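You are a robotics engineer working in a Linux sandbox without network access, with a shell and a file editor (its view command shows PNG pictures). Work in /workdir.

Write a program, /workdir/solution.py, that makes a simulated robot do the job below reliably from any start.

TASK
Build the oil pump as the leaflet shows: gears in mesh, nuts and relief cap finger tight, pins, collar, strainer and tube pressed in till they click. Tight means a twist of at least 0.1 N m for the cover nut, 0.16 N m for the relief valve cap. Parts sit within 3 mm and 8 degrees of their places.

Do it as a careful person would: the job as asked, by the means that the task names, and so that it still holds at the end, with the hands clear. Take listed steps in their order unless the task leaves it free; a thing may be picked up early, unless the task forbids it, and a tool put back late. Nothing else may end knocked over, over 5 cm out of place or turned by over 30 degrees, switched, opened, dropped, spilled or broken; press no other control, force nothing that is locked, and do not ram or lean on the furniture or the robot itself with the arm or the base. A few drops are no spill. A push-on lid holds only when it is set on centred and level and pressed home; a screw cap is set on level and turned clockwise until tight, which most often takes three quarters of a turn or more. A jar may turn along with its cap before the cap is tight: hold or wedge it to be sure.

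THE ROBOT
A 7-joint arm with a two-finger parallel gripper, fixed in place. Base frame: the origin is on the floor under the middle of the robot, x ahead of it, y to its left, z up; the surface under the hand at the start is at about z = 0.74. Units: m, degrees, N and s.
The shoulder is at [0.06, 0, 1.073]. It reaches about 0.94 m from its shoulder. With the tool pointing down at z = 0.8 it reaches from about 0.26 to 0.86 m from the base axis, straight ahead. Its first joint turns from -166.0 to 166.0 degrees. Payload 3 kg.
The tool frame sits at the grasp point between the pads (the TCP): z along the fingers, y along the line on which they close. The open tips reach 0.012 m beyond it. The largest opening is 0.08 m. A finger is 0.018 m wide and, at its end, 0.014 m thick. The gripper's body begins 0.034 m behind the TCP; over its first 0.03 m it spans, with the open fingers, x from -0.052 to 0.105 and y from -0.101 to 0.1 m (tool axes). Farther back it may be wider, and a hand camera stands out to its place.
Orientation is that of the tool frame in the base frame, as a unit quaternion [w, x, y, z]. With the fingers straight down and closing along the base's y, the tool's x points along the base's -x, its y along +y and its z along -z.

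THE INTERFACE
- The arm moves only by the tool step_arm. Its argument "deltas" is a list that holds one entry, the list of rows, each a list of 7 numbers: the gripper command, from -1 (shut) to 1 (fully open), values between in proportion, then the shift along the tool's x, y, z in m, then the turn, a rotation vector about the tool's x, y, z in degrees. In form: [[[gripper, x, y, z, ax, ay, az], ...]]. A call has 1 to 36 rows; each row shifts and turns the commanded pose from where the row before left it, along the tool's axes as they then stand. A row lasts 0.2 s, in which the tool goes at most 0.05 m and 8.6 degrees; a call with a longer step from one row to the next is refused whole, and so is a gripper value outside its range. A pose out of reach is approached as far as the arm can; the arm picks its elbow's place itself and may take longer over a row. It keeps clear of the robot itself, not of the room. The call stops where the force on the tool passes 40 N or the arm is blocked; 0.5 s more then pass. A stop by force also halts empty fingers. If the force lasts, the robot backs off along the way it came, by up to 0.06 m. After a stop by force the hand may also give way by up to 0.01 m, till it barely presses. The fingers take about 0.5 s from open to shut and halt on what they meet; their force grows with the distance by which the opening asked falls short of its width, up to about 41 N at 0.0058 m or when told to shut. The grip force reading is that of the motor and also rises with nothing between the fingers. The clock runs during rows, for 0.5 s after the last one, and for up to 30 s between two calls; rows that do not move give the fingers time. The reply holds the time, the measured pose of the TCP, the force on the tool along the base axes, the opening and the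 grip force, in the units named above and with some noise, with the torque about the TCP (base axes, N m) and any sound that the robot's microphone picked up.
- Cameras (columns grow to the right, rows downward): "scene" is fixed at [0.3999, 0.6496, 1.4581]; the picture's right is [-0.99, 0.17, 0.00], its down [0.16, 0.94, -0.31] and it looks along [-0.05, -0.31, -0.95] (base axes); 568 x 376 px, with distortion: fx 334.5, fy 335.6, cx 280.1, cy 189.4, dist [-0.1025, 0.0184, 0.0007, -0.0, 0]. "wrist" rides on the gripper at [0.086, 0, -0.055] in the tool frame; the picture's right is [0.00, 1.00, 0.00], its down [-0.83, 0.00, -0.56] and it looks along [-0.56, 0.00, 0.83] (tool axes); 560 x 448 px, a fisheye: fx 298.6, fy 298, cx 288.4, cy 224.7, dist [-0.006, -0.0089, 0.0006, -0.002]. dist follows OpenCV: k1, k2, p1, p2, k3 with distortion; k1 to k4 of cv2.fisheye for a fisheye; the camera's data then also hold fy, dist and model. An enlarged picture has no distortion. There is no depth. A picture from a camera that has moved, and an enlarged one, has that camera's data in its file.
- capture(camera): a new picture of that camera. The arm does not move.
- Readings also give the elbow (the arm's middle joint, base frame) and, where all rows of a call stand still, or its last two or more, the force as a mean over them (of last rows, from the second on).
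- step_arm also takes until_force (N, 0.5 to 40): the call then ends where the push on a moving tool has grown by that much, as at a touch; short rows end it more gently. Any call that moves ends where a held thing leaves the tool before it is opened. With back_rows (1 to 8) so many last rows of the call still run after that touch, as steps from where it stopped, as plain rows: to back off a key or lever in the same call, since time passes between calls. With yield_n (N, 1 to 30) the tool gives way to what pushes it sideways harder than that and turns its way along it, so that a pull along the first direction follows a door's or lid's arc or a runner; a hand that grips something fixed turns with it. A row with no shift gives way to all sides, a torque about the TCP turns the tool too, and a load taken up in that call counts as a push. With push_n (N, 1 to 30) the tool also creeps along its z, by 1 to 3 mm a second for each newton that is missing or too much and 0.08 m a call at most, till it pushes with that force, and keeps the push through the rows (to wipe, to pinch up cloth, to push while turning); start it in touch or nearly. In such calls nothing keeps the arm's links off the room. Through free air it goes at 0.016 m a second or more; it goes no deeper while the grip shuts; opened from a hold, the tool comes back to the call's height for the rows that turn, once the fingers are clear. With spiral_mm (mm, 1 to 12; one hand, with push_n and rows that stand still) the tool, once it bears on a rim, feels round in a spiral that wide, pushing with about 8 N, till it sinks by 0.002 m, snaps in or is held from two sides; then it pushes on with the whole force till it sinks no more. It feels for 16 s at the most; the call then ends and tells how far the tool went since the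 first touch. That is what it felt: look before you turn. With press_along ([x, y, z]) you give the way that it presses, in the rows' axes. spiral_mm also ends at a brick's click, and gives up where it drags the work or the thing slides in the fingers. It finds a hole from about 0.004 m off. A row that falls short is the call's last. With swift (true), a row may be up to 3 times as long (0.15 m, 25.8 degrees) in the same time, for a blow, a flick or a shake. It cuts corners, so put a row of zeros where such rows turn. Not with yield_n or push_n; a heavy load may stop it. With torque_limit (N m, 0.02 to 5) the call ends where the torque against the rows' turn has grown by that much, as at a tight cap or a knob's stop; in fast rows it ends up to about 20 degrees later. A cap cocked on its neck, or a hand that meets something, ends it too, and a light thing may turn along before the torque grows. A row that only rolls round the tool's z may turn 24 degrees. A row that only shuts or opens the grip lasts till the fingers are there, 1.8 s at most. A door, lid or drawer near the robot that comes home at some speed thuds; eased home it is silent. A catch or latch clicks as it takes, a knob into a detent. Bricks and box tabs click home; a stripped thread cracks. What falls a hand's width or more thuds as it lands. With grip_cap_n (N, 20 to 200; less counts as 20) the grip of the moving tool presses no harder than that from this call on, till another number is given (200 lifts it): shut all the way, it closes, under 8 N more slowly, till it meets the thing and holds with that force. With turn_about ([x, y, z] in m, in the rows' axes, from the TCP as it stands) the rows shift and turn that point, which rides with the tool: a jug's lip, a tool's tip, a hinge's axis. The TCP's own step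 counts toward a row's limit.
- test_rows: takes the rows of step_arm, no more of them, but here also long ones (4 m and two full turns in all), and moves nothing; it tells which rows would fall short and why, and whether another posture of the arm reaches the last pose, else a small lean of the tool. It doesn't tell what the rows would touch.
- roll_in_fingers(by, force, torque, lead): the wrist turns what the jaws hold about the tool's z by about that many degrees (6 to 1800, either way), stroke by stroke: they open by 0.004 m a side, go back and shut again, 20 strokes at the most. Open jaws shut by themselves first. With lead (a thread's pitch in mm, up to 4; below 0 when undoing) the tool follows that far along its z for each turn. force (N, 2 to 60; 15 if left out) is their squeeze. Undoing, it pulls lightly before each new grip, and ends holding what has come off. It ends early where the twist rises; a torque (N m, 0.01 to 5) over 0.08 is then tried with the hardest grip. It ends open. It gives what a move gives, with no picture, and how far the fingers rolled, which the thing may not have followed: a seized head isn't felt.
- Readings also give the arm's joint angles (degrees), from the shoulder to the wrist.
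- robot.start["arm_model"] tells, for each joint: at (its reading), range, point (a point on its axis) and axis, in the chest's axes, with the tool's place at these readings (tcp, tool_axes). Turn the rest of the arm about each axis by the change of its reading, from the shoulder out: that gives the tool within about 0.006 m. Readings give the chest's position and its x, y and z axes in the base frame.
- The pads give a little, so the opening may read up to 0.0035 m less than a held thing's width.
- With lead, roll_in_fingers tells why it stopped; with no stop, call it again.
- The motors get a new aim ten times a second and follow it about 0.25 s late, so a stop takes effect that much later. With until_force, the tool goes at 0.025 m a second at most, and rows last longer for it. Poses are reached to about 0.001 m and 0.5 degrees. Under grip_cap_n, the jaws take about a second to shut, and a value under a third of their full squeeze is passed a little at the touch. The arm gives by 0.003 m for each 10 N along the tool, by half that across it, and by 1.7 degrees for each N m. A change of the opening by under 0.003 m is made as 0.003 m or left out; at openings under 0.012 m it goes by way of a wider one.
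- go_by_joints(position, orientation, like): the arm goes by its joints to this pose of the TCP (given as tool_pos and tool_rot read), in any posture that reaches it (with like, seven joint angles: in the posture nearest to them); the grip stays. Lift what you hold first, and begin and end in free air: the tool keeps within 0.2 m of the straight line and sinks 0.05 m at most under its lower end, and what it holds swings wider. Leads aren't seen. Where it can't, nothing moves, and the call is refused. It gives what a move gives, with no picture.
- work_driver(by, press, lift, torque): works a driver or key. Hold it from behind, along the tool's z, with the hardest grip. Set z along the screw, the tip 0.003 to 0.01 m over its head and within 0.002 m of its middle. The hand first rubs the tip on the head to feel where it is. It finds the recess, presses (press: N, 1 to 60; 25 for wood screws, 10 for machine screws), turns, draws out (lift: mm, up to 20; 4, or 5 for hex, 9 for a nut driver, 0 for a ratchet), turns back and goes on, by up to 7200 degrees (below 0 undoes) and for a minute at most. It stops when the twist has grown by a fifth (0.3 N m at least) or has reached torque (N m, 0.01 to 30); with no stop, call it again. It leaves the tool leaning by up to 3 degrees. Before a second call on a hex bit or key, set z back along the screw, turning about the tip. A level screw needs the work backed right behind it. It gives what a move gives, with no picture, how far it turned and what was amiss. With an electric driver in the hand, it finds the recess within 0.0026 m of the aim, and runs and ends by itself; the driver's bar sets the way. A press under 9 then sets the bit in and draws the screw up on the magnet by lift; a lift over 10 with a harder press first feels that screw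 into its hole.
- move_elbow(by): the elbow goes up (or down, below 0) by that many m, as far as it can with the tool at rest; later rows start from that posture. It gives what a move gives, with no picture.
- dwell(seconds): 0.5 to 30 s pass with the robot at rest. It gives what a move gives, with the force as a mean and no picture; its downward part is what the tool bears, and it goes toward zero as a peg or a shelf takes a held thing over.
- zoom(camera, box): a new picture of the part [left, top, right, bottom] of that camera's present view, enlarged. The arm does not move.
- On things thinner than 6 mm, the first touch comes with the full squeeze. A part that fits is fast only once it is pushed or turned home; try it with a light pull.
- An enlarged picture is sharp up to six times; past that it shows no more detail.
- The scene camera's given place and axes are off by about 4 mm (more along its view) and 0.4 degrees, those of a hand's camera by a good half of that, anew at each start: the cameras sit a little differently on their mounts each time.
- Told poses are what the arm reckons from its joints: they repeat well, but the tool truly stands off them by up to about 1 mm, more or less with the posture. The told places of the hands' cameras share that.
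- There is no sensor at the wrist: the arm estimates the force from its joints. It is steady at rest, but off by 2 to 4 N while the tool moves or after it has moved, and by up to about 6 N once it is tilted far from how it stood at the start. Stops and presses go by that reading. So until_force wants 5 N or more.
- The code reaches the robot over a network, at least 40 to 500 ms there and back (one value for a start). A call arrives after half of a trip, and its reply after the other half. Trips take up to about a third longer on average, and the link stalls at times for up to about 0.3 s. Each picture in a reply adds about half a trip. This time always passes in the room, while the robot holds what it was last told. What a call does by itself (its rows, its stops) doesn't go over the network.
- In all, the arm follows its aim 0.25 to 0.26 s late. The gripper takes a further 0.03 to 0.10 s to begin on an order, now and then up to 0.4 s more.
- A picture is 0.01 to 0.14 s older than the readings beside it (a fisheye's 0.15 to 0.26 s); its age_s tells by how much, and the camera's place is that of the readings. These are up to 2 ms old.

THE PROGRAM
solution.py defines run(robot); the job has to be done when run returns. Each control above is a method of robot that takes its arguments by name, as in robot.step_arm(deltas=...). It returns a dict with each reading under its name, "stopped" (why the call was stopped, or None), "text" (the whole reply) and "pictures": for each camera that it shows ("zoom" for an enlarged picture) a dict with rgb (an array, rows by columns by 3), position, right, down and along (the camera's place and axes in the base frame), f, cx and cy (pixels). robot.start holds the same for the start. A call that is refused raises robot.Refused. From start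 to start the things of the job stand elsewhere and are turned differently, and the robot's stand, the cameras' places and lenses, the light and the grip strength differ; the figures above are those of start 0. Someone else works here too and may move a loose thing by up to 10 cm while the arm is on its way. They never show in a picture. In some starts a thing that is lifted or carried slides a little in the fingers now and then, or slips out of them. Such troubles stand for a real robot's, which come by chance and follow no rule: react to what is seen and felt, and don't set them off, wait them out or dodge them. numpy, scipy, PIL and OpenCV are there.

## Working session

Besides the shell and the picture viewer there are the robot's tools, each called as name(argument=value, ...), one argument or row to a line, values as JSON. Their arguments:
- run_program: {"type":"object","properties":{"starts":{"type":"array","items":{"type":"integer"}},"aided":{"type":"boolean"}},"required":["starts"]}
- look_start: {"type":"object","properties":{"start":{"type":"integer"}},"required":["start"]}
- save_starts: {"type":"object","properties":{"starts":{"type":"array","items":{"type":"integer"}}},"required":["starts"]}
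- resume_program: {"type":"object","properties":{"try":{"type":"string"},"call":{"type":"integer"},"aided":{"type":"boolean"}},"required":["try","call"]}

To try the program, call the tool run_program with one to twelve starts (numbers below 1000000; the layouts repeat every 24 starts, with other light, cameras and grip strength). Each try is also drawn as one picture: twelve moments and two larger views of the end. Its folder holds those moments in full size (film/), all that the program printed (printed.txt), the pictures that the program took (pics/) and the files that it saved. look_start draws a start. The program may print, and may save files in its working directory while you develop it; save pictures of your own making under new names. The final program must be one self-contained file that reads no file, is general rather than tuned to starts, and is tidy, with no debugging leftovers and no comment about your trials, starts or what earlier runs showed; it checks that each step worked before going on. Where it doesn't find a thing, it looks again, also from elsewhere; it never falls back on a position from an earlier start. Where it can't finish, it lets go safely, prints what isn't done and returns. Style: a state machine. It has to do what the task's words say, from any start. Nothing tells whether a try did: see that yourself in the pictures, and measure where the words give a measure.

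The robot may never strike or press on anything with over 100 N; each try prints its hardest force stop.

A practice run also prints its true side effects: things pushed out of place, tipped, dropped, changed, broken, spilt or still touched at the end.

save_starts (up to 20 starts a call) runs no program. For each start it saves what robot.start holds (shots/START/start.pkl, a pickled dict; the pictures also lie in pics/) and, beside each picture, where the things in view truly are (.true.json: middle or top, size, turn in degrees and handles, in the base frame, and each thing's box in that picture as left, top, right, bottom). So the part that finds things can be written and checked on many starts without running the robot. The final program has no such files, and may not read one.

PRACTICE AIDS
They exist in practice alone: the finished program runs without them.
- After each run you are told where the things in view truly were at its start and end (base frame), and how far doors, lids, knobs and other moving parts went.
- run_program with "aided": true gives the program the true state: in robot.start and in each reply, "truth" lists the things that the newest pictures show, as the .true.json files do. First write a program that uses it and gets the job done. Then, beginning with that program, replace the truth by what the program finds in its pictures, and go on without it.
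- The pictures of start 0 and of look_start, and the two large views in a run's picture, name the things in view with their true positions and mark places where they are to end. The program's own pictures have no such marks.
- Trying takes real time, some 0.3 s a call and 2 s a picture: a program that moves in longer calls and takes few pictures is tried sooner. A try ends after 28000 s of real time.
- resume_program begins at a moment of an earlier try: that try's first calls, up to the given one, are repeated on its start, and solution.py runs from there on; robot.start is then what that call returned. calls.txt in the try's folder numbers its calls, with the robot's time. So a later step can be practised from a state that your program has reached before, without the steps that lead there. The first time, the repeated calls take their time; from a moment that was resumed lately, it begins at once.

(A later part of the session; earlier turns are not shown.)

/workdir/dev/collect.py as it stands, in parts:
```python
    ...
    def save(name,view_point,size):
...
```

```bash
cd /workdir; ls runs/033_start18/pics | head; python3 - <<'EOF'
import re
for n in (13,14,18,19):
    L=[l.split() for l in open(f'runs/033_start{n}/calls.txt')]
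    s=''.join({'step_arm':'s','go_by_joints':'J','dwell':'d','zoom':'Z','roll_in_fingers':'R'}.get(l[3],'?') for l in L)
    print(n)
    for i in range(0,len(s),100): print(f'{i+1:5d} t{float(L[i][1]):6.0f}',' '.join(s[j:j+10] for j in range(i,min(i+100,len(s)),10)))
EOF
cat runs/033_start18/pics/$(ls runs/033_start18/pics | head -1 | sed 's/png/json/') | head -c 800; grep -l "does not go onto" runs/02[89]*/log.txt runs/03[01]*/log.txt; grep -h "does not go onto" runs/02[89]*/log.txt runs/03[01]*/log.txt
```

```text
000_scene.json
000_scene.png
000_wrist.json
000_wrist.png
004_zoom.json
004_zoom.png
008_zoom.json
008_zoom.png
011_zoom.json
011_zoom.png
13
    1 t     1 sJdZJdZJdZ JdZJdZJdZJ dZsdZsJdZJ dZJdZJdZJd ZJdZJdZJdZ JdZJdZJdZJ dZJdZJdZss sssdZsJJJs dZssssssJd ZsssssdZsJ
  101 t   188 dssJdZJdZJ dZsssssdZs JJJJsdZsss sssJdZssss sdZsJJdZsd Zssssssssd ZsJdZsssss dZsJJJsdZs sssssJdZss sssdZsJJsd
  201 t   336 ZssssssJdZ sssssdZsJd ZsdZssssss ssdZsJdZss sssdZsJJJJ sdZssssssJ JdZsssssdZ sJdZsdZsss ssssssssss ssdZsJdZss
  301 t   482 sssdZsJJJd ZsdZssssss dZsJdZssss sdZsJdZsdZ ssssssdZsJ dZsssssdZs JdZsdZssss sdZsJdZsss ssdZsJJJdZ sdZsssssRR
  401 t   786 RsdZsJdZss sssdZsJdZs dZssssssss sssRRRsdZs JdZsssssdZ sJdZsdZsss sssRRRsdZs sJdZJdZJdZ JdZJdZJdZJ dZJdZJdZJd
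  501 t  1232 ZJdZJdZJdZ JdZJdZJdZJ dZJdZJdZJd ZJdZJdZsJd ZsJdZJdZJd ZJdZJdZJdZ JdZJdZJdZJ dZJdZJdZJd ZJdZJdZJdZ JdZJdZJdZJ
  601 t  1380 dZJdZJdZsJ dZssdZJdZs JdZsdZsJdZ JdZJdZJdZJ dZJdZJdZJd ZJdZJdZJdZ JdZJdZJdZJ dZJdZJdZJd ZJdZJdZJdZ JdZsssssdZ
  701 t  1527 sJJsdZssss ssJdZsssss dZsJdZsdZs sssssRRRRs dZsJdZssss sdZsJdZJsd ZssssssdZs JdZsssssdZ sJdZsdZsss sssdZJdZss
  801 t  1826 sssdZsJdZs dZsssssRRR sdZsJJJdZs ssssdZsJdZ dZJsdZssss ssdZsJdZss sssdZsJJJd ZsdZssssss ssssssssss sdZsJdZsss
  901 t  2081 ssdZsJJJsd ZssssssJdZ sssssdZsJJ sdZssssssJ JJdZsssssd ZsJJdZsdZs ssssssssss sssssdZsJd ZsssssdZsJ JsdZssssss
 1001 t  2232 JJdZsssssd ZsJdssJdZJ dZJdZJdZJd ZsssssdZsJ JJJsdZssss ssJdZsssss dZsJdZsdZs ssssssssss sssssdZss
14
    1 t     1 sJdZJdZJdZ JdZJdZJdZJ dZsdZsJdZJ dZJdZJdZJd ZJdZJdZJdZ JdZJdZJdZJ dZJdZJdZss sssdZsJJJs dZssssssJd ZsssssdZsJ
  101 t   209 JdZsdZssss ssssdZsJdZ sssssdZsJJ JJsdZsssss sJdZsssssd ZsJdZsdZss ssssssdZsJ dZsssssdZs JJJJsdZsss sssJJdZsss
  201 t   376 ssdZsJJdZs dZssssssss ssssssssdZ sJdZsssssd ZsJdZsdZss ssssdZsJdZ sssssdZsJs dZssssssJd ZsssssdZsJ JsdZssssss
  301 t   546 JJdZsssssd ZsJdZsdZss ssssdZsJdZ sssssdZsJd ZsdZssssss dZsJdZssss sdZsJdZsdZ sssssssRRR sdZsJdZsss ssdZsJJdZs
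  401 t   853 dZssssssRR RsdZsJdZss sssdZsJdZs dZssssssRR RsdZsJdZss sssdZsJdZs dZsssssRRR sdZsJdZsss ssdZsJdZsd ZsJssssssd
  501 t  1475 ZJdZsssssd ZsJdZsdZss ssssdZJdZs ssssdZsJdZ sdZsssssRR RsdZsJJJdZ sssssdZsJJ sdZssssssJ dZJdZsssss dZsJdZdZJs
  601 t  1749 dZssssssdZ sJdZsssssd ZsJdZsdZss ssssssssss sssssdZsJd ZsssssdZsJ JJJsdZssss ssJJdZssss sdZsJdZsdZ ssssssssss
  701 t  1915 sssssdZsJd ZsssssdZsJ dssJdZJdZJ dZsssssdZs JJsdZsssss sJdZsssssd ZsJdZsdZss ssssssssss sssssdZss
18
    1 t     1 sJdZJdZJdZ JdZJdZJdZJ dZsdZsJdZJ dZJdZJdZJd ZJdZJdZJdZ JdZJdZJdZJ dZJdZsJdZJ dZJdZJdZJd ZsssssdZsJ JsdZssssss
  101 t   158 JdZsssssdZ sJdZsdZsss ssssssssss sdZsJdZsss ssdZsJJJJs dZssssssJJ dZsssssdZs JdZJsdZsss ssssdZsJdZ sssssdZsJJ
  201 t   271 sdZssssssJ JdZsssssdZ sJdZsdZsss ssssssssss ssdZsJdZss sssdZsJdZs dZssssssss dZsJdZssss sdZsJJsdZs sssssJdZss
  301 t   393 sssdZsJdZs dZsssssdZs JdZsssssdZ sJdZsdZsss ssssdZsJdZ sssssdZsJd ZsdZsssssR RRsdZsJdZs ssssdZsJdZ sdZssssssR
  401 t   797 RRRsdZsJJJ dZsssssdZs JdZsdZssss ssRRRRsdZs JdZsJdZJdZ JdZsssssdZ sJdZJsdZss ssssssdssd ZJsdZsssss sRRRsdZsJd
  501 t  1243 ZsssssdZsJ JJJsdZssss ssJJdZssss sdZsdZssss ssJdZsssss dZsJJsdZss ssssJJdZss sssdZsJdZJ sdZsssssdZ JdZsssssdZ
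  601 t  1354 sJsdZsssss sdZsssssdZ sJdZJsdZss ssssdZJdZs ssssdZsJdZ sdZsssssRR RsdZsJdZss sssdZsJsdZ sJssssssJd ZsssssdZsJ
  701 t  1565 dZdZJsdZss sssdZsJdZs ssssdZsJJs dZssssssJd ZsssssdZsJ dZJsdZssss ssssssssss ssdZsJdZss sssdZsJJsd ZssssssJdZ
  801 t  1682 sssssdZsJd ZsdZssssss sssssssssd ZsJdZsssss dZsJJsdZss ssssJdZsss ssdZsJdZsd Zsssssssss ssssssdZss
19
    1 t     1 sJdZJdZJdZ JdZJdZJdZJ dZsdZsJdZJ dZJdZJdZJd ZJdZJdZJdZ JdZJdZJdZJ dZJdZJdZss sssdZsJJsd ZssssssJdZ sssssdZsJJ
  101 t   169 dZsdZsssss sdZsJdZsss ssdZsJJsdZ sssssJdZss sssdZsJJJJ sdZssssssJ dZsssssdZs JdZsdZssss ssssdZsJdZ sssssdZsJJ
  201 t   301 JJsdZsssss sJJJdZssss sdZsJJdssJ dZJdZJdZss sssdZsJJsd ZssssssJdZ sssssdZsJJ JJsdZsssss sJJdZsssss dZsJdZsdZs
  301 t   423 JdssJdZJdZ JdZJdZJdZJ dZJdZJdZJd ZsJdZJdZJd ZJdZJdZJdZ JdZJdZJdZs ssssdZsJJs dZssssssJd ZsssssdZsJ JsdZssssss
  401 t   560 JJdZsssssd ZsJdZsdZsJ ssssssssss sssssdZsJd ZsssssdZsJ sdZssssssJ dZsssssdZs JdZsdZssss ssdZsJdZss sssdZsJdZs
  501 t   686 dZsssssdZs JdZsssssss JdZJdZJdZs ssssdZsJds sJdZJdZJdZ sssssdZsJd ZsdZssssss ssdZsJdZss sssdZsJdZs dZssssssRR
  601 t   963 RRsdZsJdZs ssssdZsJdZ sdZsssssss sdsssJdZJd ZJdZJdZJdZ JdZJdZJdZd ZJdZJdZsss RRRRsdZsJd ZsssssdZsJ dZsdZsssss
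  701 t  1270 sssRRRRsdZ sJdZsssssd ZsJdZsdZss ssssssRRRs dZsJJdZsss ssdZsJJdZs dZssssssdZ JdZsssssdZ sJdZsdZsss sssdZJJdZs
  801 t  1690 ssssdZsJJd ZsdZsssssR RRsdZsJdZs ssssdZsJdZ dZJsdZssss sdZsJdZsss ssdZsJdZsd Zsssssssss sssssssdZs JdZsssssdZ
  901 t  1907 sJJsdZssss ssJdZsssss dZsJdZsdZs ssssssssss ssssdZsJdZ sssssdZsJJ JsdZssssss JdZsssssdZ sJdssJdZJd ZJdZsssssd
 1001 t  2044 ZsJJsdZsss sssJJdZsss ssdZsJdZsd Zsssssssss ssssssdZss
{"position": [0.0507, 0.4994, 1.4573], "right": [-0.6386, -0.7695, 0.0], "down": [-0.6934, 0.5754, -0.4338], "along": [0.3338, -0.277, -0.901], "f": 299.5, "cx": 280.1, "cy": 189.4, "fy": 300.5, "dist": [-0.1025, 0.0184, 0.0007, -0.0, 0], "model": "radial", "age_s": 0.108}runs/029_start107/log.txt
[659 t1388] insert TROUBLE the nut does not go onto its seat
[676 t1414] insert TROUBLE the nut does not go onto its seat
```

```bash
cd /workdir; cat dev/mont.py; cd runs/033_start13/pics; ls *zoom.png | awk -F_ '$1>=455 && $1<=730' | tr '\n' ' '; cd /workdir; sed -n 75,250p dev/src/55_scene.py
```

```text
import sys
from PIL import Image
def mont(fs,cols,out='/tmp/a.png',scale=1.0):
    ims=[Image.open(f).convert('RGB') if isinstance(f,str) else Image.fromarray(f) for f in fs]
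    w=max(i.width for i in ims);h=max(i.height for i in ims)
    rows=(len(ims)+cols-1)//cols
    im=Image.new('RGB',(w*cols,h*rows))
    for k,i in enumerate(ims): im.paste(i,(w*(k%cols),h*(k//cols)))
    if scale!=1: im=im.resize((int(im.width*scale),int(im.height*scale)),Image.LANCZOS)
    im.save(out)
if __name__=='__main__':
    mont(sys.argv[4:],int(sys.argv[2]),sys.argv[1],float(sys.argv[3]))
461_zoom.png 465_zoom.png 468_zoom.png 488_zoom.png 492_zoom.png 499_zoom.png 503_zoom.png 506_zoom.png 520_zoom.png 525_zoom.png 528_zoom.png 531_zoom.png 534_zoom.png 537_zoom.png 540_zoom.png 543_zoom.png 547_zoom.png 550_zoom.png 553_zoom.png 556_zoom.png 559_zoom.png 562_zoom.png 565_zoom.png 568_zoom.png 571_zoom.png 574_zoom.png 577_zoom.png 580_zoom.png 583_zoom.png 586_zoom.png 589_zoom.png 593_zoom.png 598_zoom.png 601_zoom.png 604_zoom.png 607_zoom.png 610_zoom.png 613_zoom.png 616_zoom.png 619_zoom.png 622_zoom.png 625_zoom.png 628_zoom.png 631_zoom.png 634_zoom.png 637_zoom.png 641_zoom.png 644_zoom.png 647_zoom.png 650_zoom.png 653_zoom.png 656_zoom.png 659_zoom.png 662_zoom.png 666_zoom.png 670_zoom.png 673_zoom.png 677_zoom.png 680_zoom.png 684_zoom.png 688_zoom.png 691_zoom.png 694_zoom.png 697_zoom.png 700_zoom.png 703_zoom.png 706_zoom.png 709_zoom.png 712_zoom.png 715_zoom.png 718_zoom.png 721_zoom.png 724_zoom.png 727_zoom.png 730_zoom.png     def viewpoints(self, point, distance, sides):
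        """Options (cost, tool, None) that show the point from that far, for each side (yaw, elevation)."""
        for yaw, elevation in sides:
            R = tool_down(yaw, 60 - elevation)[:3, :3]
            eye = point + distance * (np.cos(np.radians(elevation)) * level(yaw) + np.sin(np.radians(elevation)) * Z)
            yield (90 - elevation) / 40, pose(R, eye - R @ self.arm.camera.mount[:3, 3]), None

    def look(self, point, distance, size, sides=tuple(itertools.product(range(0, 360, 30), (88, 74, 60)))):
        """A view of size mm around the point, from the handiest of the sides; None if the arm reaches none."""
        self.space.fill(self.things())
        options = [o for o in self.viewpoints(point, distance, sides) if self.space.travel_rise(o[1], 80, NO_LOAD) < 0]
        for stance in self.planner.stances(options, self.arm.joints, 12)[:1]:
            self.travel(stance.tool, stance.joints)
            return self.snap(point, size)
        return None

    def snap(self, point, size):
        self.arm.rest()
        return self.arm.picture(point, size)

    def overview(self, point):
        """A wide view from high above; needs no map."""
        options = self.viewpoints(point, 560, itertools.product(range(0, 360, 30), (88, 76)))
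        stances = [Stance(tool, q, cost + self.kinematics.strain(q) + np.abs(q - self.arm.joints).max() / 200)
                   for cost, tool, _ in options for q in self.kinematics.postures(tool)]
        if stances:
            stance = min(stances, key=lambda stance: stance.cost)
            self.arm.jump(stance.tool, stance.joints)
        return self.snap(point, 1100)

    def bench_axes(self):
        """The middle of the mat's front edge, and the directions along that edge and away from the robot."""
        outline = np.c_[self.ground.outline, np.full(4, self.ground.table)]
        edges = [(a + b) / 2 for a, b in zip(outline, np.roll(outline, 1, axis=0))]
        front = min(edges, key=lambda middle: np.hypot(*middle[:2]))
        away = unit(outline.mean(0) - front)
        return front, np.cross(Z, away), away

    def find_furniture(self):
        """Finds the mat, the leaflet and the body in wide views."""
        arm = self.arm
        arm.move(raised(arm.aim, max(BENCH + 380 - arm.aim[2, 3], 0)))
        ahead = heading(arm.tool[:3, 3] - self.kinematics.shoulder)
        views = [self.overview(self.kinematics.shoulder * [1, 1, 0] + 580 * level(ahead) + BENCH * Z)]
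        self.ground = Ground(BENCH, views)
        front, along, away = self.bench_axes()
        middle = front + 230 * away - along * (front @ along)
        points = sorted((middle + side * along for side in (-240, 0, 280)),
                        key=lambda point: np.linalg.norm(point - arm.tool[:3, 3]))
        views += [self.overview(point) for point in points[1:]]
        self.map_bench(Ground(BENCH, views), unknown=95)
        self.furniture, self.body = [], None
        leaflet = find_large('leaflet', views, [], self.ground)
        self.furniture = [leaflet] if leaflet else []
        self.body = find_large('body', views, self.furniture, self.ground)
        expect(self.body, 'the pump body is not to be seen')
        return views

    def calibrate_camera(self):
        """Corrects the camera from close views of the body, and measures the bench's height by it."""
        centre, views = self.body.centre, []
        outward = heading(centre - self.kinematics.shoulder)
        for yaw, elevation, distance in ((270, 70, 280), (20, 80, 300), (90, 80, 300), (180, 62, 240)):
            sides = [(outward + yaw + offset, elevation) for offset in (0, 25, -25)]
            views += filter(None, [self.look(centre, distance, 210, sides)])
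        self.arm.set_opening(PAD_GAP)
        pads = self.snap(apply(self.arm.tool, [0, 0, -5]), 80)
        self.arm.set_opening(80)
        self.body = Thing('body', calibrate(self.arm.camera, self.body.pose, views, pads))
        self.ground.table = self.body.pose[2, 3]

    def tiles(self, rows=(110, 310)):
        """Views that cover the bench in reach, one after the other."""
        front, along, away = self.bench_axes()
        front -= along * (front @ along)
        sides = np.arange(-480, 601, 180)[::int(np.sign(-self.arm.tool[:3, 3] @ along)) or 1]
        for k, depth in enumerate(rows):
            for side in sides[::1 if k % 2 == 0 else -1]:
                point = front + depth * away + side * along
                if self.ground.margin(point) > 0 and np.hypot(*(point - self.kinematics.shoulder)[:2]) < 920:
                    yield from filter(None, [self.look(point, 440, 380)])

    def survey(self):
        """Finds all that is on the bench."""
        overviews = self.find_furniture()
        self.calibrate_camera()
        tiles = list(self.tiles())
        self.furniture = [climb(self.ground.lower(leaflet), [Evidence(v, [], self.ground) for v in overviews + tiles])
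                          for leaflet in self.furniture]
        boards = max((self.find_boards(names, overviews, tiles) for names in itertools.permutations(BOARDS)),
                     key=lambda boards: sum(board.quality for board in boards))
        self.furniture += boards
        self.ground.lay(boards + [self.body])
        for _ in range(2):
            self.loose += detect(self.missing(seat.name for seat in SEATS), tiles, self.things(), self.ground)
        self.map_bench(self.ground)

    def find_boards(self, names, overviews, tiles):
        """The boards, found in that order in the wide views and fitted to the closer ones either way round."""
        boards = []
        for name in names:
            known = self.things() + boards
            rough = find_large(name, overviews, known, self.ground)
            if rough:
                evidences = [Evidence(view, known, self.ground) for view in tiles if view.sees(rough.centre, -60)]
                hiders = {evidence.view: evidence.hiders() for evidence in evidences}
                poses = [relocate(rough.shape, rough.pose @ turn(Z, flip), list(hiders), 21, 8, hiders.get)
                         for flip in (0, 180)]
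                boards.append(max((judge(Thing(name, T), evidences) for T in poses), key=lambda board: board.quality))
        return boards

    def follow_body(self):
        """Measures the body's place anew from where the hand is; tells whether it was still about there."""
        view = self.snap(self.body.centre, 200)
        hiders = self.hiders(view, but='body')
        T = relocate(self.body.shape, self.body.pose, [view], 4, 1.5, lambda _: hiders)
        if edge_support(self.body.shape, T, [view], lambda _: hiders) > 0.55:
            self.body.pose = T
            return True
        return False

    def find_body_again(self):
        view = self.look(self.body.centre, 440, 420)
        body = view and find_large('body', [view], self.furniture + self.held(view), self.ground)
        expect(body, 'the pump body is not to be seen')
        poses = [relocate(body.shape, T, [view], 10, 5) for T in (self.body.pose, body.pose)]
        self.body = Thing('body', max(poses, key=lambda T: edge_support(body.shape, T, [view])))
        self.ground.lay(self.ground.boards + [self.body])

    def looks_round(self, point, distance, size, turns, elevations=(80, 68)):
        """Views of a point from sides that lie these turns from the present one, or as near to them as may be."""
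        for yaw in heading(self.arm.tool[:3, 0]) + np.array(turns):
            tries = (itertools.product(yaw + np.array(offsets), elevations)
                     for offsets in ((0, 25, -25), (50, -50, 80, -80), (110, -110, 145, -145, 180)))
            yield from itertools.islice(filter(None, (self.look(point, distance, size, sides) for sides in tries)), 1)

    def missing(self, needed):
        return list((Counter(needed) - Counter(thing.name for thing in self.loose)).elements())

    def take_stock(self, views, needed):
        """Forgets the parts whose places the views show bare, and finds those of the needed ones that are missing."""
        for evidence in (Evidence(view, self.furniture + self.pump, self.ground) for view in views):
            self.loose = [thing for thing in self.loose if not evidence.denies(thing)]
        for ways in (attitudes, leanings):
            self.loose += detect(self.missing(needed), views, self.things(), self.ground, self.ruled_out, ways=ways)

    def check_top(self, base, needed):
        """Looks for missing parts beside these things and on them; gives what may lie on them, however doubtful."""
        if not (base and self.missing(needed)):
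            return []
        views = list(self.looks_round(base[0].centre, 290, 290, (0, 90, 180, 270)))
        self.take_stock(views, needed)
        finds = [find_on_top(name, views, base, self.ground) for name in sorted(set(self.missing(needed)))]
        finds = [part for part in finds if part.quality > 0.2 and not among(part, self.ruled_out)]
        self.loose += [part for part in finds if part.quality > 0.3]
        return finds

    def hunt(self, needed, last_seen):
        """Looks for missing parts: where one was last seen, at the pump, all over, on the cover, then for all anew."""
        self.ground.lay(self.ground.boards + self.pump)
        for distance, size in ((240, 170), (380, 340)):
            if last_seen is not None and self.missing(needed):
                point = np.r_[last_seen[:2], self.ground.table + 10]
                self.take_stock(list(self.looks_round(point, distance, size, (0, 100))), needed)
        doubtful = self.check_top(self.pump, needed)
        if self.missing(needed):
            self.take_stock(list(self.tiles((50, 210, 370))), needed)
        doubtful += self.check_top([part for part in self.loose if part.name == 'cover'], needed)
        if needed[0] not in (part.name for part in self.loose):
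            tiles = list(self.tiles())
            self.loose = detect(needed, tiles, self.furniture + self.pump, self.ground, self.ruled_out, least=0.4)
            for part in sorted(doubtful, key=lambda part: -part.quality):
                if part.name in self.missing(needed):
                    self.loose.append(part)
```

```bash
cd /workdir; cat > dev/zooms.py <<'EOF'
# usage: zooms.py RUN_startN from to cols scale  -> /tmp/a.png, the zooms of these calls, numbered
import sys,glob
from PIL import Image,ImageDraw
run,a,b,cols,scale=sys.argv[1],int(sys.argv[2]),int(sys.argv[3]),int(sys.argv[4]),float(sys.argv[5])
calls=[l.split() for l in open(f'/workdir/runs/{run}/calls.txt')]
z=[(int(l[0]),l[1]) for l in calls if l[3]=='zoom']
fs=sorted(glob.glob(f'/workdir/runs/{run}/pics/*_zoom.png'),key=lambda f:int(f.split('/')[-1].split('_')[0]))
assert len(z)==len(fs),(len(z),len(fs))
sel=[(n,t,f) for (n,t),f in zip(z,fs) if a<=n<=b]
w=int(560*scale);im=Image.new('RGB',(w*cols,w*((len(sel)+cols-1)//cols)))
for k,(n,t,f) in enumerate(sel):
    i=Image.open(f).convert('RGB').resize((w,w),Image.LANCZOS);ImageDraw.Draw(i).text((3,3),f'{n} t{t}',fill=(255,255,0));im.paste(i,(w*(k%cols),w*(k//cols)))
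im.save(sys.argv[6] if len(sys.argv)>6 else '/tmp/a.png');print(len(sel))
EOF
python3 dev/zooms.py 033_start13 465 600 8 0.36 /tmp/a.png; python3 dev/zooms.py 033_start13 600 712 7 0.4 /tmp/b.png
```

```text
43
32
```

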